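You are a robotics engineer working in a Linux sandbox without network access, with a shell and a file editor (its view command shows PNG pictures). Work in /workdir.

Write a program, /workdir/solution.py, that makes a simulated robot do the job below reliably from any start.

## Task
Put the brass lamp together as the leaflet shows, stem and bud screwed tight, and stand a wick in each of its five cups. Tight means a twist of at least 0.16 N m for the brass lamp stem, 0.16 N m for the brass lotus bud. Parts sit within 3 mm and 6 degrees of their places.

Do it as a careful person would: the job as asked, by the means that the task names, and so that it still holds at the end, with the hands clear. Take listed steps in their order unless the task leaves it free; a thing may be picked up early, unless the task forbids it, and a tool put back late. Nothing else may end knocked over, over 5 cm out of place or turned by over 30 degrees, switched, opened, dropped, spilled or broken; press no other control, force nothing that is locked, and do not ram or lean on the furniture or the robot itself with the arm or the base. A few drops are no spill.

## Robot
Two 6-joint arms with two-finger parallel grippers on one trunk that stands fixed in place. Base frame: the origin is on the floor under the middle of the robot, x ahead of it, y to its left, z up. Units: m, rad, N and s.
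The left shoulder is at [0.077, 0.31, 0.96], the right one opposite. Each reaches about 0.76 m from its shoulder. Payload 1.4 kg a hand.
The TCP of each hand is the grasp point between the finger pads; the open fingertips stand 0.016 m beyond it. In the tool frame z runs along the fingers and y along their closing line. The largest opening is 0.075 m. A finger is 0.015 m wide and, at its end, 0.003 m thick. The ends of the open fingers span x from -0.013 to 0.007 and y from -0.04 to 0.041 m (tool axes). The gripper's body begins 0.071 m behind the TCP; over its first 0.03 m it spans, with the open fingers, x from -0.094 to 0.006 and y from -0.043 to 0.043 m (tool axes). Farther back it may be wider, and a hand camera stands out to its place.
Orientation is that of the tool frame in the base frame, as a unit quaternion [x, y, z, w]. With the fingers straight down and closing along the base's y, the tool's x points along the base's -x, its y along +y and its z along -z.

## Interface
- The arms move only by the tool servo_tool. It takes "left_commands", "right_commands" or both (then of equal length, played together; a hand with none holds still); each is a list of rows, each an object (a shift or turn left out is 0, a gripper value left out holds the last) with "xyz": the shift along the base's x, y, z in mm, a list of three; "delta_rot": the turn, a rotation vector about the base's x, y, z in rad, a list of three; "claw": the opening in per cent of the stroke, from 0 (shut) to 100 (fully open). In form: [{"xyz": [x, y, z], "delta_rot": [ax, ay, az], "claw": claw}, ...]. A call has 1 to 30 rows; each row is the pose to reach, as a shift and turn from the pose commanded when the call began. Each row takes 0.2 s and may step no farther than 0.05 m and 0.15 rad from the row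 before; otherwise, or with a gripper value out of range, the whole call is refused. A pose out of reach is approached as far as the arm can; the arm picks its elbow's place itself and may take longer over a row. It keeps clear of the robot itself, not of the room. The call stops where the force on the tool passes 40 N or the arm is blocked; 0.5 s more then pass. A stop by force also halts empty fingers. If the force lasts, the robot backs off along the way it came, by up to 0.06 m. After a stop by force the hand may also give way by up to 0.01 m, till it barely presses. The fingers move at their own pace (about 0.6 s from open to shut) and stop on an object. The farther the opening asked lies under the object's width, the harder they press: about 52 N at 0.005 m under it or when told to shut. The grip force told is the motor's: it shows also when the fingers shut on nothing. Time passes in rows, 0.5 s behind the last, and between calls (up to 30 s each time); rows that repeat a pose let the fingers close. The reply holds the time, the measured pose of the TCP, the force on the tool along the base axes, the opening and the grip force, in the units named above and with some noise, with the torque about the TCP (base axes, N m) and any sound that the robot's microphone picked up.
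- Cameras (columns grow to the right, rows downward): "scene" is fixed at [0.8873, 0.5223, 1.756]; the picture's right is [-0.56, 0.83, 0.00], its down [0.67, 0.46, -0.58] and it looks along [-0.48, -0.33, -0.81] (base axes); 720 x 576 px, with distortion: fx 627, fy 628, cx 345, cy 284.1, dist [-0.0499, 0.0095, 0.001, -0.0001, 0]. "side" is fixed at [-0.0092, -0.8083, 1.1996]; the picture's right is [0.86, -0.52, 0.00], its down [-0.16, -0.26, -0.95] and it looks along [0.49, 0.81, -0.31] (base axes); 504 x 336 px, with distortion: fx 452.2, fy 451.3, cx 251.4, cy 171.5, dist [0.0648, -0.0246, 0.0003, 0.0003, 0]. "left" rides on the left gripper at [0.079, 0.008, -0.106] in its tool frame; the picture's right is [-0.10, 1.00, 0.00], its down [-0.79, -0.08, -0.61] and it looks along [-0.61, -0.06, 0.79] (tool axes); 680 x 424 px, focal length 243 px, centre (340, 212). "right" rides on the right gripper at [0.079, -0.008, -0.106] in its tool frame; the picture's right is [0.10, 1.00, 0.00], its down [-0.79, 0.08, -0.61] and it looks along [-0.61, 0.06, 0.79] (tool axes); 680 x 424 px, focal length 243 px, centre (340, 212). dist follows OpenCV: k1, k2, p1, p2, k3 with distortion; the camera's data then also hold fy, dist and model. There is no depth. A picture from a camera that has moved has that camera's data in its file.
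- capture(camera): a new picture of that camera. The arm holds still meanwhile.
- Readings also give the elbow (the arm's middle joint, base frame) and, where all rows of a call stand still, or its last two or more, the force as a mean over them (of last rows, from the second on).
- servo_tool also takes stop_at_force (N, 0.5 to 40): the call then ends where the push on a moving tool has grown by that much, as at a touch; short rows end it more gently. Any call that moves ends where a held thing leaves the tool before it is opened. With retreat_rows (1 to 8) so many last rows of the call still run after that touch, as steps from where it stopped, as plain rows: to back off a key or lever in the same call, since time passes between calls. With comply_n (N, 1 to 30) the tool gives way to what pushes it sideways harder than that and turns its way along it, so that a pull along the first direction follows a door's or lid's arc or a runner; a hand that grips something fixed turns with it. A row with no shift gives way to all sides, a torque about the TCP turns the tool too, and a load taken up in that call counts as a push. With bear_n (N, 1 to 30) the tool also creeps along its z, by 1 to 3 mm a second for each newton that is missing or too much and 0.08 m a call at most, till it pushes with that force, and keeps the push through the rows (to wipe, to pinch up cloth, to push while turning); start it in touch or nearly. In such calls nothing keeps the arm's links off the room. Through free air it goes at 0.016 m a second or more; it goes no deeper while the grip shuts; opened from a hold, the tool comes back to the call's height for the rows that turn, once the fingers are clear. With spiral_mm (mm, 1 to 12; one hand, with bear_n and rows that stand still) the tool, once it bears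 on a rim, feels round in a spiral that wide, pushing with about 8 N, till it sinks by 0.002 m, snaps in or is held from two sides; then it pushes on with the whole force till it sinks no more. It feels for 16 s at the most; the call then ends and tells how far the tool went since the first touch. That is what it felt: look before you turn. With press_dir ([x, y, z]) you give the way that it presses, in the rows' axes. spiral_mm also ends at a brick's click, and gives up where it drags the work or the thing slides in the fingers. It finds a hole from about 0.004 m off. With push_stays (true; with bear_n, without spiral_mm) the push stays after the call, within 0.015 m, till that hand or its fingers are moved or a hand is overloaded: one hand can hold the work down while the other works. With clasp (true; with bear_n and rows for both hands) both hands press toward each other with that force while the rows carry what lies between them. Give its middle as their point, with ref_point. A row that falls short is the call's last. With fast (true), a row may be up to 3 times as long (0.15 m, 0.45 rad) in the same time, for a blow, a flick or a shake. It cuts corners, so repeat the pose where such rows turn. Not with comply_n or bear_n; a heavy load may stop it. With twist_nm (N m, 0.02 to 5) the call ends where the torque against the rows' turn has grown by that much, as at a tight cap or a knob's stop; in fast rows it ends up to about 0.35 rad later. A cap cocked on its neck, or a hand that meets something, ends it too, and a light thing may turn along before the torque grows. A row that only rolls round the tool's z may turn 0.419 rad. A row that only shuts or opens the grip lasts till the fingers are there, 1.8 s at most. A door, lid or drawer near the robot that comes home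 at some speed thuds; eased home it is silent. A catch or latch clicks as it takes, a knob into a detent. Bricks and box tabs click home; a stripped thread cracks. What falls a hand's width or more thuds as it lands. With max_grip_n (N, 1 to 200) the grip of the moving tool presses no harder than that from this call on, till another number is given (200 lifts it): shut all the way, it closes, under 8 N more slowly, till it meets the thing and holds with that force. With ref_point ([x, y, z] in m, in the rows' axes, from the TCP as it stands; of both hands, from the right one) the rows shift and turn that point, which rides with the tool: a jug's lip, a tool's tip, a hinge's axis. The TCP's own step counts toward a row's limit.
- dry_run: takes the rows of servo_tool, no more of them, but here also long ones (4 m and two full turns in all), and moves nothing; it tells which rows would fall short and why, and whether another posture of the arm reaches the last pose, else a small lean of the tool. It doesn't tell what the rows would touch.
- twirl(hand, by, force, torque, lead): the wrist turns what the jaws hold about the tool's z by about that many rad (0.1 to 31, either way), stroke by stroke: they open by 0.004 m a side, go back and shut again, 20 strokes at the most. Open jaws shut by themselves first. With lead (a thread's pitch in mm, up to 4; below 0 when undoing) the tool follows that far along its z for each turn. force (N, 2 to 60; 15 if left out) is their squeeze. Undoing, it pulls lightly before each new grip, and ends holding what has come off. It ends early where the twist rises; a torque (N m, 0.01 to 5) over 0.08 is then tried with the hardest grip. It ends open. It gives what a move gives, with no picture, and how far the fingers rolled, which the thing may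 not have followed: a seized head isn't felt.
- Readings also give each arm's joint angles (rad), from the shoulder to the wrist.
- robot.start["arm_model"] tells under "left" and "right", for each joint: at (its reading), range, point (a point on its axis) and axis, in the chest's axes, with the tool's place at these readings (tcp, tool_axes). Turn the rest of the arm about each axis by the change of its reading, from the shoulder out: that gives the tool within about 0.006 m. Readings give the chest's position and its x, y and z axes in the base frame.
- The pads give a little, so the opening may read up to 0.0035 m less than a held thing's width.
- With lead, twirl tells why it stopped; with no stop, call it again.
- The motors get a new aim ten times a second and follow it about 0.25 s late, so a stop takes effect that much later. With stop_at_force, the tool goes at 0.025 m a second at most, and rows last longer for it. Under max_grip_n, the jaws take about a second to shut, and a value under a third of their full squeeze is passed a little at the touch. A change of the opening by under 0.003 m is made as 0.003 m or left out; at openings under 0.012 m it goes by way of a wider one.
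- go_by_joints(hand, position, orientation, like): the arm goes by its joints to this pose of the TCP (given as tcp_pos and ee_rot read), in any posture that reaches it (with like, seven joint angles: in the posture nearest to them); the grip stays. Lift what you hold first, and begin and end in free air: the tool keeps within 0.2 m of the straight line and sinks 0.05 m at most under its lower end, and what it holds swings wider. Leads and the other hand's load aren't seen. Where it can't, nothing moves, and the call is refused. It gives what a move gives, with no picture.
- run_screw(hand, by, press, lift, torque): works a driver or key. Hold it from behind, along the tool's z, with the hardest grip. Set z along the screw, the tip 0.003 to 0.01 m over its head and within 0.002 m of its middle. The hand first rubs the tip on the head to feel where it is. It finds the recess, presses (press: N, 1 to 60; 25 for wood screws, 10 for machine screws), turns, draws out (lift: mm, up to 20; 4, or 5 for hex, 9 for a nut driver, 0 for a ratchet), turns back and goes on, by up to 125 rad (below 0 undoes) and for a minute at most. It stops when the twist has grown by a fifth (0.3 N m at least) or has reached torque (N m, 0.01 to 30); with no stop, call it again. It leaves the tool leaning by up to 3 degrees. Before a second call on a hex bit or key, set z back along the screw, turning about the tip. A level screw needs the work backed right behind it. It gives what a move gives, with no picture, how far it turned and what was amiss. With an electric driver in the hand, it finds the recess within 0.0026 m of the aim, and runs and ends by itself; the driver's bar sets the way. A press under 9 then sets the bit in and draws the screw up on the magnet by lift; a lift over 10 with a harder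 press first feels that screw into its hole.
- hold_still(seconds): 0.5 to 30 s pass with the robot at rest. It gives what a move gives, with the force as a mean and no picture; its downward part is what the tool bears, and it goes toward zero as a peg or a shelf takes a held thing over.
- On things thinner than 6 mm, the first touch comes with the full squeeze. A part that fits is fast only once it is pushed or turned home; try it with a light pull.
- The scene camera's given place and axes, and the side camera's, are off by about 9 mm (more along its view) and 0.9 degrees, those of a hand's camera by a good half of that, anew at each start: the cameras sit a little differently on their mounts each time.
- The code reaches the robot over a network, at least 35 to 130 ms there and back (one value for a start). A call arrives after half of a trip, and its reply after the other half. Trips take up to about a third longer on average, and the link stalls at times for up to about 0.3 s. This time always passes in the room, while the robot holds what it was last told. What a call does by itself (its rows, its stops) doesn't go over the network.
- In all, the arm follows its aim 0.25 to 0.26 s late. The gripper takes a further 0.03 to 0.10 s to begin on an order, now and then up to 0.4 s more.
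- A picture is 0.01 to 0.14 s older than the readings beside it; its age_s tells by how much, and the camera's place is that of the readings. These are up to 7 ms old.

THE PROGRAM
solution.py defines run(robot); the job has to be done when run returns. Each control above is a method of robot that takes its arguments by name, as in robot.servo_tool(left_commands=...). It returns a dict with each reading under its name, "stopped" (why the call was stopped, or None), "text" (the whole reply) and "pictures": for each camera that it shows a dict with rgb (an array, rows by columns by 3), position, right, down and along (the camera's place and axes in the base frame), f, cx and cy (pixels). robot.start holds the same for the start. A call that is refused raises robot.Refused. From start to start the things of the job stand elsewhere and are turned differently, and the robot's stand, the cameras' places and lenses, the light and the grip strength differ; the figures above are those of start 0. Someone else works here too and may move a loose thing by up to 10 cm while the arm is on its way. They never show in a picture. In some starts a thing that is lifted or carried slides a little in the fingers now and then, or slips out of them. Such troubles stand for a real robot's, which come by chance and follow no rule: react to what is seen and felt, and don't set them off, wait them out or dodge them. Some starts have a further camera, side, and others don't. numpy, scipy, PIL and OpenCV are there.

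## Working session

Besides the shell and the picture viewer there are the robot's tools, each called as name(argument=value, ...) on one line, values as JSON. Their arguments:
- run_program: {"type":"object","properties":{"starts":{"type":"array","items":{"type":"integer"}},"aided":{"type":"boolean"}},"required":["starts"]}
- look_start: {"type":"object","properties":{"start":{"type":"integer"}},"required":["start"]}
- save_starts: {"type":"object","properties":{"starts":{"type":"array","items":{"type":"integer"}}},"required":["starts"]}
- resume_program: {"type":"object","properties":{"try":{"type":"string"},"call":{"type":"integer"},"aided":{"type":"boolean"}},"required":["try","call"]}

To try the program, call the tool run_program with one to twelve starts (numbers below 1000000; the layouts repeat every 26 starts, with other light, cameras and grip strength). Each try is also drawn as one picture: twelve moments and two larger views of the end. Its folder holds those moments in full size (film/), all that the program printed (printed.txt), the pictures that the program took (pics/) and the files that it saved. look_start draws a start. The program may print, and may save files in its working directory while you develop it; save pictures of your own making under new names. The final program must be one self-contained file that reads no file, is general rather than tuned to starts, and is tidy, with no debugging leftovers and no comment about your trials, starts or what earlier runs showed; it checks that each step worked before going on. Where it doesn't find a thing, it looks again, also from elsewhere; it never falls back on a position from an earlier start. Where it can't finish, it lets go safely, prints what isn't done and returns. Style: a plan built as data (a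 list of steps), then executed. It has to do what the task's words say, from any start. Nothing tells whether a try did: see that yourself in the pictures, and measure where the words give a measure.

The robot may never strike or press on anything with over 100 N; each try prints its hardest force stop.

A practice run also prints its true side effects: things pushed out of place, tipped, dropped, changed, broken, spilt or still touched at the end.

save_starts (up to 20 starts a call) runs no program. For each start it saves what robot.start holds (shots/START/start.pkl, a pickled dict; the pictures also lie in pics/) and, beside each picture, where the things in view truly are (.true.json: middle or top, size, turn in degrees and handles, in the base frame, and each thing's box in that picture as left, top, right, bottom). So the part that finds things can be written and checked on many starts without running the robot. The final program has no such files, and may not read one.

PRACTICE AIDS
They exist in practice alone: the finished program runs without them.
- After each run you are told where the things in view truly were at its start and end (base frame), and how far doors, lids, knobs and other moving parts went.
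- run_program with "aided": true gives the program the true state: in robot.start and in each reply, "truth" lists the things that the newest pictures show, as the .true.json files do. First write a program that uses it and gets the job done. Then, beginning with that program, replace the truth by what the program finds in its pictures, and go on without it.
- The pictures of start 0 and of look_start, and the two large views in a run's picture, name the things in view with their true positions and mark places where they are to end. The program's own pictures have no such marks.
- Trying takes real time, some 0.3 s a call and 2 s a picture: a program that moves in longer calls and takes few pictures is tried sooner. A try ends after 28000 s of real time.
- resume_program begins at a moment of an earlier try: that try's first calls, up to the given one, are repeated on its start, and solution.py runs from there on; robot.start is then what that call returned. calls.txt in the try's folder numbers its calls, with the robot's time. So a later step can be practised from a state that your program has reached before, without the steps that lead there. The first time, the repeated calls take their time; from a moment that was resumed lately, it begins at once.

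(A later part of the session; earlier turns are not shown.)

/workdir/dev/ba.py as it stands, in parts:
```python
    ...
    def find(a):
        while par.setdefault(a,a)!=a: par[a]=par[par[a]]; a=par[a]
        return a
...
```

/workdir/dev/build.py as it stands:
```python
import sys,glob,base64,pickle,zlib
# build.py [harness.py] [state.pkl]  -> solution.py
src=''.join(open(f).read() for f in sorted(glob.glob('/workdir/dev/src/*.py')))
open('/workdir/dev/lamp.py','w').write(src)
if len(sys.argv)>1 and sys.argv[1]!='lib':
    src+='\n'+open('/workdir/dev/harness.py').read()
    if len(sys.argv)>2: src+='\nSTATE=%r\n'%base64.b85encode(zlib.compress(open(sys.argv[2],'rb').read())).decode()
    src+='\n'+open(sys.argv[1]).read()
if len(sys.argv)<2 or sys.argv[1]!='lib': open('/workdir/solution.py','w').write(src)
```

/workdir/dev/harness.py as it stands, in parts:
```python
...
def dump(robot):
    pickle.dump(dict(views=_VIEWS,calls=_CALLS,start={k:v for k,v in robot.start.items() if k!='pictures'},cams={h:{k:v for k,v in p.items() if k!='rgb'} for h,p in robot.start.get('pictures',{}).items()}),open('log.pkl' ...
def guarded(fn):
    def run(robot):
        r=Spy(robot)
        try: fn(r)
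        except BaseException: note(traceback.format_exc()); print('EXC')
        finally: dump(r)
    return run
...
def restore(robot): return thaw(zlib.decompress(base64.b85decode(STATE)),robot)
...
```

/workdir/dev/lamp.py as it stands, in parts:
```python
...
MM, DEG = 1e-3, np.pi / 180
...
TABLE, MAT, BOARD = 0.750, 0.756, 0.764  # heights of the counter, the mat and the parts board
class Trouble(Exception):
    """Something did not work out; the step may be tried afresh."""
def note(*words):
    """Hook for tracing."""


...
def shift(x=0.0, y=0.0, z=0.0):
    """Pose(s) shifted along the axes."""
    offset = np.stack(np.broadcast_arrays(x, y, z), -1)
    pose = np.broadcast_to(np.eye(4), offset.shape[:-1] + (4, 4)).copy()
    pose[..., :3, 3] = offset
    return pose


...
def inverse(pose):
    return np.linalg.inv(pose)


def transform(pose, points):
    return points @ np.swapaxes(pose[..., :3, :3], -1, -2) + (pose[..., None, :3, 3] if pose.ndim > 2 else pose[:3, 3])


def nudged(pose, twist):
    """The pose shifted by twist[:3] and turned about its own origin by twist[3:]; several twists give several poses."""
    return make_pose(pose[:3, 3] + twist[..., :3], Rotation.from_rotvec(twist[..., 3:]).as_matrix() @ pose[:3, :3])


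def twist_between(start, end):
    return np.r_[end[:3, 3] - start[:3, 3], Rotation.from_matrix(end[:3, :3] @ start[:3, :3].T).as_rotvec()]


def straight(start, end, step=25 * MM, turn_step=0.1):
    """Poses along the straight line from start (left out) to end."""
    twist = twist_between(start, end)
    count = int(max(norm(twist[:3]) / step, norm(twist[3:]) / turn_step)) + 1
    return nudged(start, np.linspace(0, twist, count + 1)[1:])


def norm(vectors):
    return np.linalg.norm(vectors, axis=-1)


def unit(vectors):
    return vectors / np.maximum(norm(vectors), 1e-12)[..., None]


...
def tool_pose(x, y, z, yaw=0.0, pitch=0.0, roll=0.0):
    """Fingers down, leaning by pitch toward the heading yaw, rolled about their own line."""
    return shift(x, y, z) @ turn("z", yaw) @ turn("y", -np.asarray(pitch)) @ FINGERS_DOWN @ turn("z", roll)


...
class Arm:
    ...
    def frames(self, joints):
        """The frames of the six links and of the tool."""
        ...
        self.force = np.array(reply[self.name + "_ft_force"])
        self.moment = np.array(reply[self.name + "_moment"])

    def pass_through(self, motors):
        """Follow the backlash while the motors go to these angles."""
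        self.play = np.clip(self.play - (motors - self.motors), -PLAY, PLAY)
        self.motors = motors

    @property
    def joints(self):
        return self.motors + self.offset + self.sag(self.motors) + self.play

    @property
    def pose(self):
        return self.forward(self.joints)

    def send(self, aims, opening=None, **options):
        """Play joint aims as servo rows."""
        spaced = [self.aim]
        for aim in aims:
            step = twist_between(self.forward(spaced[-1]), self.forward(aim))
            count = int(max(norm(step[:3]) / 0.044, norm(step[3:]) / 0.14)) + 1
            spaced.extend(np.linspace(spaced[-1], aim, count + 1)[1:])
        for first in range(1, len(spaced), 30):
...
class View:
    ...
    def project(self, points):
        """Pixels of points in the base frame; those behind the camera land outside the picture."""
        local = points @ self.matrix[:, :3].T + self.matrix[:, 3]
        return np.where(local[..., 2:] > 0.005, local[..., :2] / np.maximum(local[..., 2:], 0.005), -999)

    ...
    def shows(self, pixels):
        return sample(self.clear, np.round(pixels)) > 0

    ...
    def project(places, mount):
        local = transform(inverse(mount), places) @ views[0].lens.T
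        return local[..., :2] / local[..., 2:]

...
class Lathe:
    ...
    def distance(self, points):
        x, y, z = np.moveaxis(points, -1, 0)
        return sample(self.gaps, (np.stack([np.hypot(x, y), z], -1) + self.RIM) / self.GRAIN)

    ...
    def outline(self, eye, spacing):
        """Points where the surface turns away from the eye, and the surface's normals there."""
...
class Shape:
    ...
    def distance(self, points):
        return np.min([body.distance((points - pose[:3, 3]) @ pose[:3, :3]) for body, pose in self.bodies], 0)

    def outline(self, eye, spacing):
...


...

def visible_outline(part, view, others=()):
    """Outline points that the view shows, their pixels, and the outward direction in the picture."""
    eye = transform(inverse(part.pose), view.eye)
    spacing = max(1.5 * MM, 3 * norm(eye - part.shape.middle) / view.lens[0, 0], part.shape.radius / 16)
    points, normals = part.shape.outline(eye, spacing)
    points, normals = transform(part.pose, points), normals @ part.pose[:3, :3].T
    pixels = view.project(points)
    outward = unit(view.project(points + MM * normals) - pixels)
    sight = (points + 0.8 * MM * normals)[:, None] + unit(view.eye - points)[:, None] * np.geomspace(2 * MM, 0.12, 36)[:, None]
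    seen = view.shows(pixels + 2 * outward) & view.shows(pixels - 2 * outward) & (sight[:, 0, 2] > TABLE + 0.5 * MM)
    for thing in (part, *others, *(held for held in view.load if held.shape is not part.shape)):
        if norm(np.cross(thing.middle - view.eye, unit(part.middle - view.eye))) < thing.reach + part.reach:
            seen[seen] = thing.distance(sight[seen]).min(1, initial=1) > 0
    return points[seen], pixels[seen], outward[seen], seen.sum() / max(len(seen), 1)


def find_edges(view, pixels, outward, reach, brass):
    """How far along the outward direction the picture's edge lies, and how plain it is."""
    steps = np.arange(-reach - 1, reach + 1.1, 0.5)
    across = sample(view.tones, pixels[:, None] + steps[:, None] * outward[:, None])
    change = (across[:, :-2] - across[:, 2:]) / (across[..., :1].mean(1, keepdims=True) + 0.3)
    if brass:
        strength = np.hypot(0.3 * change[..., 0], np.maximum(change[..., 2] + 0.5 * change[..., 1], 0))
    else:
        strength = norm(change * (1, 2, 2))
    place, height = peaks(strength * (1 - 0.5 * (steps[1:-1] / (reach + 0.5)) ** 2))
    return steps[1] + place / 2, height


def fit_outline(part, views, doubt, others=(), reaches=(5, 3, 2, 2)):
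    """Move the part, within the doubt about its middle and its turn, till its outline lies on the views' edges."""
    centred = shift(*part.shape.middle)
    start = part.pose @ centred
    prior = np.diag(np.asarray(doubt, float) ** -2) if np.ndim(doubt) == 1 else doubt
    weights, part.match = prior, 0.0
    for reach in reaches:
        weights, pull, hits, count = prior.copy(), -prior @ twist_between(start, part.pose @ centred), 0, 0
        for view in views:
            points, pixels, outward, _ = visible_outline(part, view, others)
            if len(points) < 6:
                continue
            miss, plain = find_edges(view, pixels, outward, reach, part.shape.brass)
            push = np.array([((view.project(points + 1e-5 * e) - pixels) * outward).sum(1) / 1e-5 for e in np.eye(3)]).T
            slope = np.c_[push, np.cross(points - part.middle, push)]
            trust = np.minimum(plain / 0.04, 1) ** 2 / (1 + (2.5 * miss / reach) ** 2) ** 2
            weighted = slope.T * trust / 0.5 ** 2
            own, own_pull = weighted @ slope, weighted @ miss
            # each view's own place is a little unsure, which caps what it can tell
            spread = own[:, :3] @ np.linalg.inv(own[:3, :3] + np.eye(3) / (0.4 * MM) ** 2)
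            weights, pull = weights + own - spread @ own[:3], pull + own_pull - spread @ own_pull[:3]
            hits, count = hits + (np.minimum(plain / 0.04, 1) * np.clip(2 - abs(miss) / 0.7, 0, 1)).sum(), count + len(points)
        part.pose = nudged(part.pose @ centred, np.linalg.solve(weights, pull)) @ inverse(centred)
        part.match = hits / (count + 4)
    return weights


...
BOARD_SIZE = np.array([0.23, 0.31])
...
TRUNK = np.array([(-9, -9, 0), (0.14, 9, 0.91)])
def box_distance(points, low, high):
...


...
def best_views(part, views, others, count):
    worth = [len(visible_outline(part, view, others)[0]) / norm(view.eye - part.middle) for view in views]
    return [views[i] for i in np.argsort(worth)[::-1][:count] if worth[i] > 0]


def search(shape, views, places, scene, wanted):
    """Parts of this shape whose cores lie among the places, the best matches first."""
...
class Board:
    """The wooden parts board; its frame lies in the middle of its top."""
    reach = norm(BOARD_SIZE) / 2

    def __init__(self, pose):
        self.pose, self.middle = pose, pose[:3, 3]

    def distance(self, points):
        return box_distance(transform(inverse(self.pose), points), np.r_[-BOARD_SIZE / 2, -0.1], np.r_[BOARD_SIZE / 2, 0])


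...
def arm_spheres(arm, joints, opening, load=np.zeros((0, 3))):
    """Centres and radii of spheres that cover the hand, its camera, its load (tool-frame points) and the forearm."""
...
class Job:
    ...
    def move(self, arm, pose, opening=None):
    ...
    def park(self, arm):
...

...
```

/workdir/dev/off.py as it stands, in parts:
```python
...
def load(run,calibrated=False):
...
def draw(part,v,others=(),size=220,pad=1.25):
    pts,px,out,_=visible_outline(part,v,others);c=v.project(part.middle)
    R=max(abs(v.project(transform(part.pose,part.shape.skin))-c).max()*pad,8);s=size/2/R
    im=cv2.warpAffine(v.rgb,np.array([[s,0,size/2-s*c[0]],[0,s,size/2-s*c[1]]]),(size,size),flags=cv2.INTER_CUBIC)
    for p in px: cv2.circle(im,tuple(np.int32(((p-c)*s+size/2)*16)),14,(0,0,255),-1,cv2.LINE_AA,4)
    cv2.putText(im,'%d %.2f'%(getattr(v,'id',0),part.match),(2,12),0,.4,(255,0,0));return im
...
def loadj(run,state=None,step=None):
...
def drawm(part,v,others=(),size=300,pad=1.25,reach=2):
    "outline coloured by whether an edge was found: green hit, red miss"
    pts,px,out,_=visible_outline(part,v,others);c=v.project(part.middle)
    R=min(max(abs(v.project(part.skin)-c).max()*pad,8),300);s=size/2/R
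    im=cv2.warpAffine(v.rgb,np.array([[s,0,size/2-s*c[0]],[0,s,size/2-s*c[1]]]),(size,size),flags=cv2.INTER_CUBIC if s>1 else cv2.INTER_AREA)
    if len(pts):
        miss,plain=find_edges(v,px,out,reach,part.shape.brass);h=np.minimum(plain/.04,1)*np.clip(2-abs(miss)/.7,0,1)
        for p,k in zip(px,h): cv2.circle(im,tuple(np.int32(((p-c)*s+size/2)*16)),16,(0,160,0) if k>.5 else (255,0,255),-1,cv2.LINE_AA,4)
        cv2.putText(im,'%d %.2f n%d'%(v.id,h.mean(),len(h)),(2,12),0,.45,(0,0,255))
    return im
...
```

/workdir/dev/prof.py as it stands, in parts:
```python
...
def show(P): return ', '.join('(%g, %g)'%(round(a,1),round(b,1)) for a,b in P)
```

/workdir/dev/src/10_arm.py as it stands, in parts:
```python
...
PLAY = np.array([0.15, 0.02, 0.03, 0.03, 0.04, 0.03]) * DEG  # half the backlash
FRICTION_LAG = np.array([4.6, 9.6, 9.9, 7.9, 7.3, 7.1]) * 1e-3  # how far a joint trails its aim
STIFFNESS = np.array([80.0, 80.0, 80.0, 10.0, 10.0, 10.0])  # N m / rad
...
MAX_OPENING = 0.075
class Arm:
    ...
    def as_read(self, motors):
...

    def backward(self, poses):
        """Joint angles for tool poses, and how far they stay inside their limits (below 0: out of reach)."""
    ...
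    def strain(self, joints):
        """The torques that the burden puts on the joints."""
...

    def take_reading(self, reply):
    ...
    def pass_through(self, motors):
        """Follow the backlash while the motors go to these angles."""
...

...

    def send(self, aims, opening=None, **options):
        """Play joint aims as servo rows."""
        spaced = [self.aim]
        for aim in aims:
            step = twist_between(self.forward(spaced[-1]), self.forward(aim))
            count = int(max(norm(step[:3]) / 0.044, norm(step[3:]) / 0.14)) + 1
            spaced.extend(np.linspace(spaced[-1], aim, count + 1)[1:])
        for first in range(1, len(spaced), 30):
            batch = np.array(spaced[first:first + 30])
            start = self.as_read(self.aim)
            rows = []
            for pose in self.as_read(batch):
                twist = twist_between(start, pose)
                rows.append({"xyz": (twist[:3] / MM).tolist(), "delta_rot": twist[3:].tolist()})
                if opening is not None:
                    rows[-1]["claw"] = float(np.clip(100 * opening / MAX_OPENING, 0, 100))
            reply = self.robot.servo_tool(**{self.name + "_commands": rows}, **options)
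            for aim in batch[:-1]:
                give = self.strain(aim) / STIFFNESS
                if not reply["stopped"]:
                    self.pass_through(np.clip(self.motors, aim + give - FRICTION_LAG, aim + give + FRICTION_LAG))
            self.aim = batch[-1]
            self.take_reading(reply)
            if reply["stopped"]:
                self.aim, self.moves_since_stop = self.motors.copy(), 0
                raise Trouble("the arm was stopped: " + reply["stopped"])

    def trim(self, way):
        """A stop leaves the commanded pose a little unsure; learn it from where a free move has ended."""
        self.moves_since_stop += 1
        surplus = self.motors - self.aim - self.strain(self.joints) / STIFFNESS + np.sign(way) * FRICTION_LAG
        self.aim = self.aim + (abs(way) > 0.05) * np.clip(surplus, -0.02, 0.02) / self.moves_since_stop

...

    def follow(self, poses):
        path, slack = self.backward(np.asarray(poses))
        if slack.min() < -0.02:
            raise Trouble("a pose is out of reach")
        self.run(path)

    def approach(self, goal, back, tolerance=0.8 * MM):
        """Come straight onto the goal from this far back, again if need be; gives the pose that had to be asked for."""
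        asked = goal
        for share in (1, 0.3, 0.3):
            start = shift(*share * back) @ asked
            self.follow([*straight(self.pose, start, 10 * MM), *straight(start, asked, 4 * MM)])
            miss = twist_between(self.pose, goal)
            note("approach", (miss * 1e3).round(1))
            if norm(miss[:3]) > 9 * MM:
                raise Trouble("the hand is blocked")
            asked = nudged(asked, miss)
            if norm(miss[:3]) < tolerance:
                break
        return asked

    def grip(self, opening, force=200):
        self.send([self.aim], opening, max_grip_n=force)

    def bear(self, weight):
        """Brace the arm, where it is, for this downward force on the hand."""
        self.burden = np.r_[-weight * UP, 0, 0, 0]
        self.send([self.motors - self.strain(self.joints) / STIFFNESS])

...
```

```bash
cd /workdir && cp -r dev/src dev/src_bak2 && python - <<'EOF'
import re
p='dev/src/40_shapes.py';s=open(p).read()
a=s.index('def visible_outline');b=s.index('def find_edges')
s=s[:a]+'''def visible_outline(part, view, others=()):
    """The outline's points in the view, their pixels, the outward direction there, and how well each should show."""
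    eye = transform(inverse(part.pose), view.eye)
    away = norm(eye - part.shape.middle)
    points, normals = part.shape.outline(eye, max(1.5 * MM, 3 * away / view.lens[0, 0], part.shape.radius / 16))
    points, normals = transform(part.pose, points), normals @ part.pose[:3, :3].T
    pixels, outward = view.project(points), unit(normals @ view.camera[:3, :2])
    steps = np.r_[np.geomspace(2 * MM, max(away - 0.04, 0.05), 40), -np.geomspace(2 * MM, 0.2, 20)]
    sight = (points + 0.8 * MM * normals)[:, None] + unit(view.eye - points)[:, None] * steps[:, None]
    worth = 1.0 * (view.shows(pixels + 2 * outward) & view.shows(pixels - 2 * outward) & (sight[:, 0, 2] > TABLE + 0.5 * MM))
    for thing in (part, *others, *(held for held in view.load if held.shape is not part.shape)):
        if norm(np.cross(thing.middle - view.eye, unit(part.middle - view.eye))) < thing.reach + part.reach:
            seen = worth > 0
            met = thing.distance(sight[seen]) < np.maximum(0.05 * abs(steps) - 1.5 * MM, 0)
            alike = met[:, 40:].any(1) & (thing.brass == part.brass)
            worth[seen] = np.minimum(worth[seen], np.where(met[:, :40].any(1), 0, np.where(alike, 0.2, 1)))
    seen = worth > 0
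    return points[seen], pixels[seen], outward[seen], worth[seen], worth.sum() / max(len(seen), 1)


'''+s[b:]
s=s.replace("points, pixels, outward, _ = visible_outline(part, view, others)","points, pixels, outward, worth, _ = visible_outline(part, view, others)")
s=s.replace("trust = np.minimum(plain / 0.04, 1) ** 2 /","trust = worth * np.minimum(plain / 0.04, 1) ** 2 /")
s=s.replace("hits, count = hits + (np.minimum(plain / 0.04, 1) * np.clip(2 - abs(miss) / 0.7, 0, 1)).sum(), count + len(points)","hits, count = hits + worth @ (np.minimum(plain / 0.04, 1) * np.clip(2 - abs(miss) / 0.7, 0, 1)), count + worth.sum()")
s=s.replace('''    @property
    def skin(self):
        return transform(self.pose, self.shape.skin)
''','''    @property
    def brass(self):
        return self.shape.brass

    @property
    def skin(self):
        return transform(self.pose, self.shape.skin)
''')
open(p,'w').write(s)
p='dev/src/50_scene.py';s=open(p).read()
s=s.replace("    reach = norm(BOARD_SIZE) / 2\n","    reach, brass = norm(BOARD_SIZE) / 2, None\n")
s=s.replace("len(visible_outline(part, view, others)[0]) / norm","visible_outline(part, view, others)[3].sum() / norm")
open(p,'w').write(s)
p='dev/off.py';s=open(p).read()
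s=s.replace("pts,px,out,_=visible_outline","pts,px,out,wo,_=visible_outline")
s=s.replace("for p,k in zip(px,h): cv2.circle(im,tuple(np.int32(((p-c)*s+size/2)*16)),16,(0,160,0) if k>.5 else (255,0,255),-1,cv2.LINE_AA,4)","for p,k,w in zip(px,h,wo): cv2.circle(im,tuple(np.int32(((p-c)*s+size/2)*16)),16 if w>.5 else 8,(0,160,0) if k>.5 else (255,0,255),-1,cv2.LINE_AA,4)")
s=s.replace("(v.id,h.mean(),len(h))","(v.id,h@wo/wo.sum(),wo.sum())")
open(p,'w').write(s)
EOF
cp dev/lamp.py dev/lamp_old.py; python dev/build.py lib; cat dev/det.py | head -40; grep -n "out of reach" -r runs/017_start0/calls.txt | head -3; python - <<'EOF'
import pickle
for r in ('017_start0','017_start5','017_start8'):
    L=pickle.load(open(f'/workdir/runs/{r}/log.pkl','rb'))
    n=0
    for i,(name,k,o) in enumerate(L['calls']):
        t=o.get('text','')
        if 'reach' in t or o.get('stopped'):
            n+=1
            if n<4: print(r,i,name,o.get('stopped'),'|',t[:t.find('time:')][:420].replace('\n',' '))
    print(r,n,len(L['calls']))
EOF
```

```text
from off import *
def one(run):
    L,arms,V=loadc(run);V=V[:17];log=[];lamp.note=lambda *w:log.append(' '.join(map(str,w)));t=time.time()
    B=find_board(V);S=Scene(B);x,y=S.origin;ts=[time.time()-t]
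    for sh,n in((FOOT,1),(DISH,1),(RING,1),(STEM,1),(BUD,1),(WICK,5)):
        t=time.time();S.parts+=search(sh,V,S.places_for(sh,(x-.17,y-.3),(x+.17,y+.37)),S,n);ts.append(time.time()-t)
    T=true_parts(num(run));pairs=[(p,min([q for q in T if q.shape is p.shape],key=lambda q:norm(q.middle-p.middle))) for p in S.parts]
    use=[(p,q) for p,q in pairs if p.shape is not RING and norm(p.middle-q.middle)<.04]
    A=np.array([p.middle for p,q in use]);Bq=np.array([q.middle for p,q in use]);a,b=A[:,0]+1j*A[:,1],Bq[:,0]+1j*Bq[:,1];r=((b-b.mean())*(a-a.mean()).conj()).sum();r/=abs(r)
    f=lambda m:(m[0]+1j*m[1]-a.mean())*r+b.mean()
    o='%s t%s yaw %.1f shift %s board %s %.1f n=%d\n   '%(run[9:],np.round(ts),np.angle(r)/DEG,((A-Bq).mean(0)*1e3).round(0),np.round(f(B[:2,3]),3),(np.arctan2(B[1,0],B[0,0])+np.angle(r))/DEG,len(S.parts))
    res=[]
    for p,q in pairs:
        e=f(p.middle)-(q.middle[0]+1j*q.middle[1]);o+=' %s%.2f(%.0f,%.0f,%.0f;%.0f)'%(p.shape.name[0],p.match,e.real*1e3,e.imag*1e3,(p.middle-q.middle)[2]*1e3,np.arccos(min(1,p.pose[:3,2]@q.pose[:3,2]))/DEG)
    pickle.dump([(p.shape.name,p.pose,p.match) for p in S.parts]+[('board',B,0)],open(f'det_{run}.pkl','wb'))
    return o,log
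if __name__=='__main__':
    from multiprocessing import Pool
    runs=[r for r in RUNS if len(sys.argv)<2 or str(num(r)) in sys.argv[1:]]
    for o,log in Pool(2).map(one,runs):
        print(o)
        if len(runs)<3: print('\n'.join(log))
017_start0 0 638
017_start5 158 servo_tool stopped in row 6 (left hand): the held thing left the tool; the commanded pose is now the measured one | 
017_start5 354 servo_tool stopped in row 8 (right hand): the held thing left the tool; the commanded pose is now the measured one | 
017_start5 2 644
017_start8 584 servo_tool None | 
017_start8 589 servo_tool None | 
017_start8 2 591
```

```bash
cd /workdir && python - <<'EOF'
import pickle,numpy as np
np.set_printoptions(precision=4,suppress=True,linewidth=200)
L=pickle.load(open(f'/workdir/runs/017_start8/log.pkl','rb'))
for i in range(582,591):
    name,k,o=L['calls'][i]
    t=o.get('text','')
    rows=k.get('left_commands') or k.get('right_commands') or []
    print(i,name,len(rows),rows and np.r_[rows[-1]['xyz'],rows[-1]['delta_rot']],o.get('left_tcp_pos'),o.get('left_ee_rot'))
    if 'reach' in t: print('    ',[l for l in t.split('\n') if 'reach' in l], [k for k in o])
EOF
tail -22 runs/017_start8/out.txt | cut -c1-200
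```

```text
582 servo_tool 23 [ -3.9588 -30.4715  -1.643    0.7355  -0.4916  -1.1833] [0.2528, -0.1524, 0.8252] [0.999, -0.011, 0.035, -0.018]
583 capture 0 [] None None
584 servo_tool 15 [  7.5832   7.3136 -55.399    0.0659   0.0196  -0.0036] [0.2529, -0.1554, 0.8235] [0.998, -0.025, 0.029, -0.051]
     ["left hand out of reach, approached as far as the arm can: row 2 (row 2: the arm would meet the robot's body; short by 0.008 m and 0.017 rad)"] ['stopped', 'text', 'time', 'left_tcp_pos', 'left_ee_rot', 'left_ft_force', 'left_moment', 'left_grip_width', 'left_grip_force', 'left_joint angles', 'left_elbow', 'left hand out of reach, approached as far as the arm can', 'right_tcp_pos', 'right_ee_rot', 'right_ft_force', 'right_moment', 'right_grip_width', 'right_grip_force', 'right_joint angles', 'right_elbow', "left joints allow a turn about the tool's z of", 'chest position', 'chest axes', 'truth']
585 servo_tool 2 [ -6.8139 -10.0644  58.1616  -0.0138  -0.0048  -0.0058] [0.2469, -0.1639, 0.8785] [0.998, -0.032, 0.031, -0.046]
586 servo_tool 1 [0. 0. 0. 0. 0. 0.] [0.2461, -0.1647, 0.8799] [0.998, -0.033, 0.032, -0.045]
587 servo_tool 1 [-0.11    0.2591  2.2588 -0.0068 -0.0011 -0.0001] [0.2461, -0.1648, 0.8799] [0.998, -0.033, 0.032, -0.045]
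588 servo_tool 1 [0. 0. 0. 0. 0. 0.] [0.2461, -0.1648, 0.88] [0.998, -0.033, 0.032, -0.044]
589 servo_tool 24 [128.5356 -50.7578  12.8368  -0.6871   0.8944   1.3095] [0.2465, -0.1657, 0.8886] [0.998, -0.032, 0.033, -0.044]
     ['left hand out of reach, approached as far as the arm can: row 1 (row 1: joint 4 at its end (1 is at the shoulder); short by 0.019 m and 0.0 rad)'] ['stopped', 'text', 'time', 'left_tcp_pos', 'left_ee_rot', 'left_ft_force', 'left_moment', 'left_grip_width', 'left_grip_force', 'left_joint angles', 'left_elbow', 'left hand out of reach, approached as far as the arm can', 'right_tcp_pos', 'right_ee_rot', 'right_ft_force', 'right_moment', 'right_grip_width', 'right_grip_force', 'right_joint angles', 'right_elbow', "left joints allow a turn about the tool's z of", 'chest position', 'chest axes', 'truth']
590 capture 0 [] None None
    self.travel(arm, plan_vantage(arm, self.scene, part, near, [*eyes, *(view.eye for view in views)], self.chance, lowest))
    ~~~~~~~~~~~^^^^^^^^^^^^^^^^^^^^^^^^^^^^^^^^^^^^^^^^^^^^^^^^^^^^^^^^^^^^^^^^^^^^^^^^^^^^^^^^^^^^^^^^^^^^^^^^^^^^^^^^^^^^^
  File "solution.py", line 1307, in travel
    self.move(arm, pose, opening)
    ~~~~~~~~~^^^^^^^^^^^^^^^^^^^^
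  File "solution.py", line 1296, in move
    arm.run(eased(arm, postures), opening)
    ~~~~~~~^^^^^^^^^^^^^^^^^^^^^^^^^^^^^^^
  File "solution.py", line 274, in run
    self.send(aims + aims[-1:], opening)
    ~~~~~~~~~^^^^^^^^^^^^^^^^^^^^^^^^^^^
  File "solution.py", line 245, in send
    reply = self.robot.servo_tool(**{self.name + "_commands": rows}, **options)
  File "solution.py", line 1727, in f
    o=getattr(s.r,n)(**k)
           ~~~~~~~~~~~~^^
Refused: row 12 steps farther than a row can; nothing moved
```

```bash
cd /workdir && python - <<'EOF'
p='dev/src/10_arm.py';s=open(p).read()
s=s.replace("FRICTION_LAG = np.array([4.6, 9.6, 9.9, 7.9, 7.3, 7.1])","FRICTION_LAG = np.array([5.0, 12.5, 9.9, 8.0, 8.0, 7.0])")
a=s.index('    def send(');b=s.index('    def trim(')
s=s[:a]+'''    def send(self, aims, opening=None, **options):
        """Play joint aims as servo rows, in as many calls as it takes."""
        aims, claw = list(aims), {} if opening is None else {"claw": float(np.clip(100 * opening / MAX_OPENING, 0, 100))}
        while aims:
            start, batch, twists = self.as_read(self.aim), [self.aim], [np.zeros(6)]
            while aims and len(batch) <= 30 and norm(twists[-1][3:]) < 2:
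                twist = twist_between(start, self.as_read(aims[0]))
                if (norm((twist - twists[-1]).reshape(2, 3)) > (0.048, 0.145)).any():
                    aims.insert(0, (batch[-1] + aims[0]) / 2)
                else:
                    batch.append(aims.pop(0))
                    twists.append(twist)
            rows = [{"xyz": (twist[:3] / MM).tolist(), "delta_rot": twist[3:].tolist(), **claw} for twist in twists[1:]]
            try:
                reply = self.robot.servo_tool(**{self.name + "_commands": rows}, **options)
            except self.robot.Refused as refusal:
                raise Trouble(f"a move was refused: {refusal}") from refusal
            stop = reply["stopped"] or next((text for key, text in reply.items() if "out of reach" in key), None)
            for aim in [] if stop else batch[1:-1]:
                aim = aim + self.strain(aim) / STIFFNESS
                self.pass_through(np.clip(self.motors, aim - FRICTION_LAG, aim + FRICTION_LAG))
            self.aim = batch[-1]
            self.take_reading(reply)
            if stop:
                self.aim, self.moves_since_stop = self.motors.copy(), 0
                raise Trouble(f"the arm was stopped: {stop}")

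'''+s[b:]
a=s.index('    def follow(');b=s.index('    def grip(')
s=s[:a]+'''    def follow(self, poses):
        path, slack = self.backward(np.asarray(poses))
        if slack.min() < -0.02:
            raise Trouble("a pose is out of reach")
        self.run(path)

    def withdraw(self, goal):
        """Go straight toward the goal, as far as the joints allow."""
        path, slack = self.backward(straight(self.pose, goal, 7 * MM))
        within = np.minimum.accumulate(slack) > min(slack[0], 0.02) - 0.01
        self.run(path[within])

    def approach(self, goal, back, tolerance=1.0 * MM):
        """Come straight onto the goal from this far back, again if need be; gives the pose that had to be asked for."""
        asked = goal
        for _ in range(3):
            start = shift(*back) @ asked
            self.follow([*straight(self.pose, start, 10 * MM), *straight(start, asked, 4 * MM)])
            miss = twist_between(self.pose, goal)
            note("approach", (miss * 1e3).round(1))
            if norm(miss[:3]) > 9 * MM:
                raise Trouble("the hand is blocked")
            asked, back = nudged(asked, miss), unit(back) * min(norm(back), 20 * MM)
            if norm(miss[:3]) < tolerance:
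                break
        return asked

'''+s[b:]
open(p,'w').write(s)
EOF
cat > dev/x_probe.py <<'EOF'
def main(robot):
    first,job=restore(robot);rng=np.random.default_rng(1);out=[]
    for arm in job.arms[:1]:
        job.park(job.arms[1])
        job.move(arm,tool_pose(.3,.1,1.0,-.6,.2))
        n=0
        while n<260:
            pose=tool_pose(rng.uniform(.18,.36),rng.uniform(-.3,.15),rng.uniform(.77,.98),rng.uniform(-np.pi,np.pi),rng.uniform(0,1.2),rng.uniform(-np.pi,np.pi))
            q,slack=arm.backward(pose)
            if slack<.06: continue
            n+=1
            path=np.linspace(arm.aim,q-arm.offset,9)[1:];start=arm.as_read(arm.aim)
            rows=[{"xyz":(t[:3]/MM).tolist(),"delta_rot":t[3:].tolist()} for t in (twist_between(start,p) for p in arm.as_read(path))]
            try: r=robot.dry_run(**{arm.name+'_commands':rows})['text']
            except robot.Refused as e: r='REFUSED '+str(e)
            out.append((arm.name,path,r))
            if n<12: note(r[:400])
    pickle.dump(out,open('probe.pkl','wb'))
run=guarded(main)
EOF
python dev/build.py dev/x_probe.py runs/017_start8/state_s1_36.pkl; grep -n "capture\|servo" runs/017_start8/calls.txt | sed -n 35,38p | cut -c1-100
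```

```text
35:35 52.5 s servo_tool
36:36 52.6 s capture
37:37 89.2 s servo_tool
38:38 91.1 s servo_tool
```

resume_program(try="017_start8", call=36)

```text
start 8: the program ran to its end; ended at 92 s after 263 calls; force stops 0; side effects: none; picture: runs/018_start8/film.png
truly, at the start (base frame, m): brass lamp foot middle [0.419, 0.18, 0.784], turned 116.0 degrees; brass drip dish middle [0.445, -0.01, 0.771], turned -90.0 degrees; five-cup lamp ring middle [0.405, -0.13, 0.772], turned -90.0 degrees; cotton wick middle [0.374, -0.24, 0.779], turned -162.0 degrees; cotton wick middle [0.493, -0.134, 0.779], turned -36.0 degrees; cotton wick middle [0.344, -0.02, 0.779], turned -144.0 degrees; cotton wick middle [0.525, -0.041, 0.768], turned -89.0 degrees; cotton wick middle [0.265, -0.141, 0.756], turned 91.0 degrees; brass lamp stem middle [0.475, -0.21, 0.827], turned -90.0 degrees; brass lotus bud middle [0.413, -0.226, 0.777], turned 22.0 degrees; sponge middle [0.35, -0.59, 0.766]; lamp parts board middle [0.405, -0.095, 0.762], turned -90.0 degrees; yellow sari doll middle [0.642, 0.051, 0.841], turned 90.0 degrees; lights switch middle [0.625, -0.476, 0.802], turned to 24.0 degrees (shut 0.0, open 24.0); carousel switch middle [0.624, -0.429, 0.802], turned to -0.0 degrees (shut 0.0, open 24.0); speed dial middle [0.625, -0.543, 0.813], turned to 60.0 degrees (shut 0.0, open 120.0)
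truly, at the end (base frame, m): brass lamp foot middle [0.419, 0.18, 0.784], turned 116.0 degrees; brass drip dish middle [0.445, -0.01, 0.771], turned -90.0 degrees; five-cup lamp ring middle [0.405, -0.13, 0.772], turned -90.0 degrees; cotton wick middle [0.374, -0.24, 0.779], turned -162.0 degrees; cotton wick middle [0.493, -0.134, 0.779], turned -36.0 degrees; cotton wick middle [0.344, -0.02, 0.779], turned -144.0 degrees; cotton wick middle [0.525, -0.041, 0.768], turned -89.0 degrees; cotton wick middle [0.265, -0.141, 0.756], turned 91.0 degrees; brass lamp stem middle [0.475, -0.21, 0.827], turned -90.0 degrees; brass lotus bud middle [0.413, -0.226, 0.777], turned 22.0 degrees; lamp parts board middle [0.405, -0.095, 0.762], turned -90.0 degrees; sponge middle [0.35, -0.59, 0.766]; yellow sari doll middle [0.642, 0.051, 0.841], turned 90.0 degrees
truly, parts that move: lights switch turns from 0 (shut) to 24 (open) degrees: 24 at the start, 24 to 24 on the way, 24 at the end; carousel switch turns from 0 (shut) to 24 (open) degrees: -0 at the start, -0 to -0 on the way, -0 at the end; speed dial turns from 0 (shut) to 120 (open) degrees: 60 at the start, 60 to 60 on the way, 60 at the end; blue-frocked doll rider turns from -70 (shut) to 70 (open) degrees: -0 at the start, -0 to -0 on the way, -0 at the end; rose-frocked doll rider turns from -70 (shut) to 70 (open) degrees: -0 at the start, -0 to -0 on the way, -0 at the end; swing switch turns from 0 (shut) to 24 (open) degrees: -0 at the start, -0 to -0 on the way, -0 at the end; umbrella switch turns from 0 (shut) to 24 (open) degrees: -0 at the start, -0 to -0 on the way, -0 at the end
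```

```bash
cd /workdir && cut -c1-420 runs/018_start8/out.txt | head -16; python - <<'EOF'
import pickle,re,collections
P=pickle.load(open('/workdir/runs/018_start8/probe.pkl','rb'))
print(collections.Counter(re.sub(r'[-\d.]+','#',r)[:200] for _,_,r in P).most_common(12))
EOF
```

```text
[0] move right [ 0.15 -0.56  1.07] 2
[2] move left [0.3 0.1 1. ] 4
[4] every row is in reach
[5] every row is in reach
[6] every row is in reach
[7] every row is in reach
[8] every row is in reach
[9] every row is in reach
[10] left hand would fall short: row 8 (row 8: the arm would meet the robot's body; short by 0.023 m and 0.052 rad; no clear posture reaches the last pose from here)
[11] every row is in reach
[12] every row is in reach
[13] every row is in reach
[14] left hand would fall short: row 8 (row 8: the arm would meet the robot's body; short by 0.026 m and 0.07 rad; no clear posture reaches the last pose from here; it does with the tool turned by [0.07, 0.262, -0.017] rad about the base axes)
[('every row is in reach', 219), ("left hand would fall short: row # (row #: the arm would meet the robot's body; short by # m and # rad; no clear posture reaches the last pose from here; it does with the tool turned by [#, #, #] rad a", 12), ("left hand would fall short: row # (row #: the arm would meet the robot's body; short by # m and # rad; no clear posture reaches the last pose from here)", 10), ("left hand would fall short: row #, # (row #: the arm would meet the robot's body; short by # m and # rad; no clear posture reaches the last pose from here)", 6), ("left hand would fall short: row #, # (row #: the arm would meet the robot's body; short by # m and # rad; no clear posture reaches the last pose from here; it does with the tool turned by [#, #, #] ra", 5), ("left hand would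 fall short: row #, #, # (row #: the arm would meet the robot's body; short by # m and # rad; no clear posture reaches the last pose from here)", 3), ("left hand would fall short: row #, #, #, # (row #: the arm would meet the robot's body; short by # m and # rad; no clear posture reaches the last pose from here)", 2), ('left hand would fall short: row # (row #: the arm would meet the other arm; short by # m and # rad; no clear posture reaches the last pose from here; it does with the tool turned by [#, #, #] rad abou', 1), ("left hand would fall short: row #, # (row #: the arm would meet the robot's body; short by # m and # rad; another posture of the arm reaches the last pose)", 1), ("left hand would fall short: row #, #, # (row #: the arm would meet the robot's body; short by # m and # rad; no clear posture reaches the last pose from here; it does with the tool turned by [#, #, #]", 1)]
```

```bash
cd /workdir && python dev/build.py lib && cat > dev/t11.py <<'EOF'
from off import *
import re
L,job,V=loadj('017_start8',step=1);arm=job.arms[0]
P=pickle.load(open('/workdir/runs/018_start8/probe.pkl','rb'))
Q=[];Y=[]
for _,path,r in P:
    m=re.search(r'short: row (\d+)',r)
    if m and 'body' not in r: continue
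    k=int(m.group(1))-1 if m else 8
    for i in range(max(0,k-3),min(k+1,8)): Q.append(path[i]);Y.append(i==k)
Q=np.array(Q);Y=np.array(Y);print(len(Q),Y.sum())
c,r=arm_spheres(arm,Q,.075);F=arm.frames(Q)
minx=(c[...,0]-r)
for i in np.flatnonzero(Y):
    g=box_distance(c[i],*TRUNK)-r;k=g.argmin();pole=np.hypot(c[i,:,0],c[i,:,1])-r
    print('gap %.0f'%(g[k]*1e3),k,c[i,k],'pole %.0f'%(pole.min()*1e3),'elbow',F[2][i,:3,3],'wrist',F[3][i,:3,3],'tcp',F[-1][i,:3,3])
pickle.dump((c,r,Y,F),open('/tmp/probe.pkl','wb'))
g=(box_distance(c,*TRUNK)-r).min(1);print(len(r),np.sort(g[~Y])[:20])
EOF
cd dev && python t11.py
```

```text
817 40
gap -12 177 [ 0.13  -0.212  0.9  ] pole 83 elbow [0.113 0.075 1.118] wrist [ 0.172 -0.166  1.07 ] tcp [ 0.205 -0.21   0.832]
gap -35 231 [0.119 0.069 0.841] pole 124 elbow [0.116 0.214 1.211] wrist [0.205 0.083 1.015] tcp [0.247 0.042 0.777]
gap -42 190 [ 0.105 -0.1    0.861] pole 82 elbow [0.114 0.067 1.107] wrist [ 0.17  -0.163  1.02 ] tcp [ 0.21  -0.073  0.799]
gap -14 228 [0.133 0.01  0.896] pole 91 elbow [0.108 0.118 1.163] wrist [ 0.165 -0.084  1.022] tcp [0.272 0.027 0.855]
gap -28 191 [ 0.119 -0.082  0.871] pole 81 elbow [0.103 0.107 1.155] wrist [ 0.152 -0.093  1.01 ] tcp [ 0.278 -0.037  0.832]
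gap -32 231 [ 0.072 -0.051  0.892] pole 65 elbow [0.094 0.091 1.141] wrist [ 0.135 -0.146  1.064] tcp [ 0.206 -0.081  0.845]
gap 6 160 [ 0.147 -0.016  0.913] pole 134 elbow [0.124 0.158 1.187] wrist [ 0.221 -0.05   1.084] tcp [ 0.206 -0.007  0.843]
gap -25 235 [0.16  0.157 0.914] pole 143 elbow [0.164 0.147 1.166] wrist [0.16  0.157 0.914] tcp [ 0.264 -0.031  0.796]
gap 20 231 [ 0.174 -0.073  0.822] pole 170 elbow [0.158 0.155 1.174] wrist [0.221 0.067 0.946] tcp [ 0.313 -0.096  0.787]
gap 16 233 [0.17  0.14  0.848] pole 206 elbow [0.221 0.252 1.179] wrist [0.238 0.247 0.927] tcp [0.28  0.096 0.765]
gap -21 191 [ 0.107 -0.128  0.896] pole 65 elbow [0.088 0.127 1.174] wrist [ 0.124 -0.076  1.028] tcp [ 0.258 -0.067  0.848]
gap 3 141 [0.145 0.005 0.912] pole 142 elbow [0.104 0.208 1.211] wrist [0.207 0.006 1.102] tcp [ 0.206 -0.008  0.858]
gap -15 233 [ 0.073 -0.19   0.909] pole 96 elbow [0.114 0.105 1.151] wrist [ 0.179 -0.117  1.049] tcp [ 0.188 -0.236  0.835]
gap -51 190 [ 0.091 -0.255  0.866] pole 41 elbow [0.078 0.086 1.138] wrist [ 0.099 -0.128  1.005] tcp [ 0.215 -0.257  0.847]
gap -21 141 [ 0.121 -0.137  0.881] pole 63 elbow [0.098 0.069 1.114] wrist [ 0.141 -0.178  1.084] tcp [ 0.199 -0.134  0.855]
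gap -4 145 [0.138 0.005 0.891] pole 126 elbow [0.091 0.221 1.216] wrist [0.173 0.032 1.07 ] tcp [0.223 0.055 0.834]
gap -16 190 [ 0.131 -0.193  0.85 ] pole 93 elbow [0.133 0.034 1.026] wrist [ 0.201 -0.208  1.016] tcp [ 0.23  -0.185  0.773]
gap 1 228 [0.148 0.012 0.898] pole 130 elbow [0.097 0.211 1.213] wrist [0.179 0.032 1.054] tcp [0.274 0.059 0.839]
gap 3 228 [ 0.15  -0.065  0.907] pole 111 elbow [0.105 0.167 1.195] wrist [ 0.179 -0.034  1.062] tcp [ 0.267 -0.003  0.844]
gap -2 49 [0.14  0.153 0.856] pole 165 elbow [0.162 0.266 1.209] wrist [0.22  0.247 0.965] tcp [0.182 0.082 0.862]
gap -35 234 [ 0.139 -0.207  0.92 ] pole 59 elbow [0.096 0.057 1.097] wrist [ 0.131 -0.163  0.979] tcp [ 0.287 -0.249  0.845]
gap -16 233 [ 0.138 -0.082  0.859] pole 137 elbow [0.12  0.167 1.192] wrist [ 0.206 -0.01   1.035] tcp [ 0.276 -0.093  0.815]
gap -2 145 [ 0.14  -0.15   0.856] pole 109 elbow [0.134 0.082 1.12 ] wrist [ 0.21  -0.135  1.018] tcp [ 0.199 -0.091  0.778]
gap -44 231 [ 0.11  -0.158  0.865] pole 102 elbow [0.133 0.063 1.093] wrist [ 0.206 -0.171  1.036] tcp [ 0.23  -0.198  0.793]
gap 2 228 [0.149 0.034 0.904] pole 140 elbow [0.089 0.244 1.22 ] wrist [0.182 0.083 1.049] tcp [0.235 0.113 0.815]
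gap 11 231 [ 0.165 -0.017  0.84 ] pole 138 elbow [0.094 0.224 1.216] wrist [0.166 0.077 1.024] tcp [ 0.308 -0.022  0.861]
gap -7 142 [0.135 0.074 0.873] pole 120 elbow [0.097 0.201 1.21 ] wrist [0.17  0.019 1.052] tcp [0.217 0.083 0.825]
gap 7 141 [0.149 0.103 0.881] pole 155 elbow [0.091 0.269 1.223] wrist [0.225 0.146 1.048] tcp [0.192 0.05  0.834]
gap -72 233 [ 0.082 -0.067  0.828] pole 91 elbow [0.114 0.098 1.144] wrist [ 0.173 -0.109  1.013] tcp [ 0.211 -0.014  0.793]
gap -8 231 [0.146 0.136 0.849] pole 147 elbow [0.089 0.256 1.222] wrist [0.185 0.126 1.029] tcp [0.212 0.01  0.818]
gap -31 228 [ 0.105 -0.002  0.886] pole 78 elbow [0.101 0.109 1.157] wrist [ 0.149 -0.093  1.014] tcp [0.224 0.085 0.885]
gap -3 190 [0.14  0.157 0.914] pole 201 elbow [0.086 0.288 1.224] wrist [0.208 0.239 1.009] tcp [0.212 0.101 0.827]
gap -12 190 [ 0.135 -0.012  0.884] pole 110 elbow [0.086 0.23  1.218] wrist [0.16  0.051 1.057] tcp [0.249 0.007 0.836]
gap -40 190 [ 0.062 -0.083  0.877] pole 23 elbow [0.062 0.17  1.2  ] wrist [ 0.069 -0.039  1.06 ] tcp [ 0.185 -0.106  0.869]
gap -25 191 [ 0.122 -0.211  0.874] pole 51 elbow [0.089 0.061 1.105] wrist [ 0.119 -0.166  1.   ] tcp [ 0.282 -0.265  0.892]
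gap -13 228 [ 0.134 -0.192  0.891] pole 63 elbow [0.101 0.039 1.06 ] wrist [ 0.141 -0.21   1.053] tcp [ 0.279 -0.18   0.881]
gap -39 231 [0.102 0.127 0.885] pole 130 elbow [0.089 0.238 1.22 ] wrist [0.174 0.073 1.05 ] tcp [0.196 0.047 0.808]
gap 0 191 [ 0.143 -0.067  0.917] pole 115 elbow [0.123 0.126 1.166] wrist [ 0.2   -0.078  1.039] tcp [0.26  0.023 0.833]
gap -1 230 [ 0.164 -0.05   0.921] pole 103 elbow [0.137 0.056 1.079] wrist [ 0.211 -0.174  1.009] tcp [ 0.222 -0.037  0.81 ]
gap -0 234 [ 0.185 -0.103  0.826] pole 100 elbow [0.139 0.039 1.037] wrist [ 0.199 -0.15   0.881] tcp [0.268 0.037 0.769]
241 [-0.055 -0.05  -0.035 -0.032 -0.032 -0.029 -0.026 -0.025 -0.024 -0.024 -0.024 -0.021 -0.02  -0.02  -0.019 -0.018 -0.017 -0.016 -0.015 -0.014]
```

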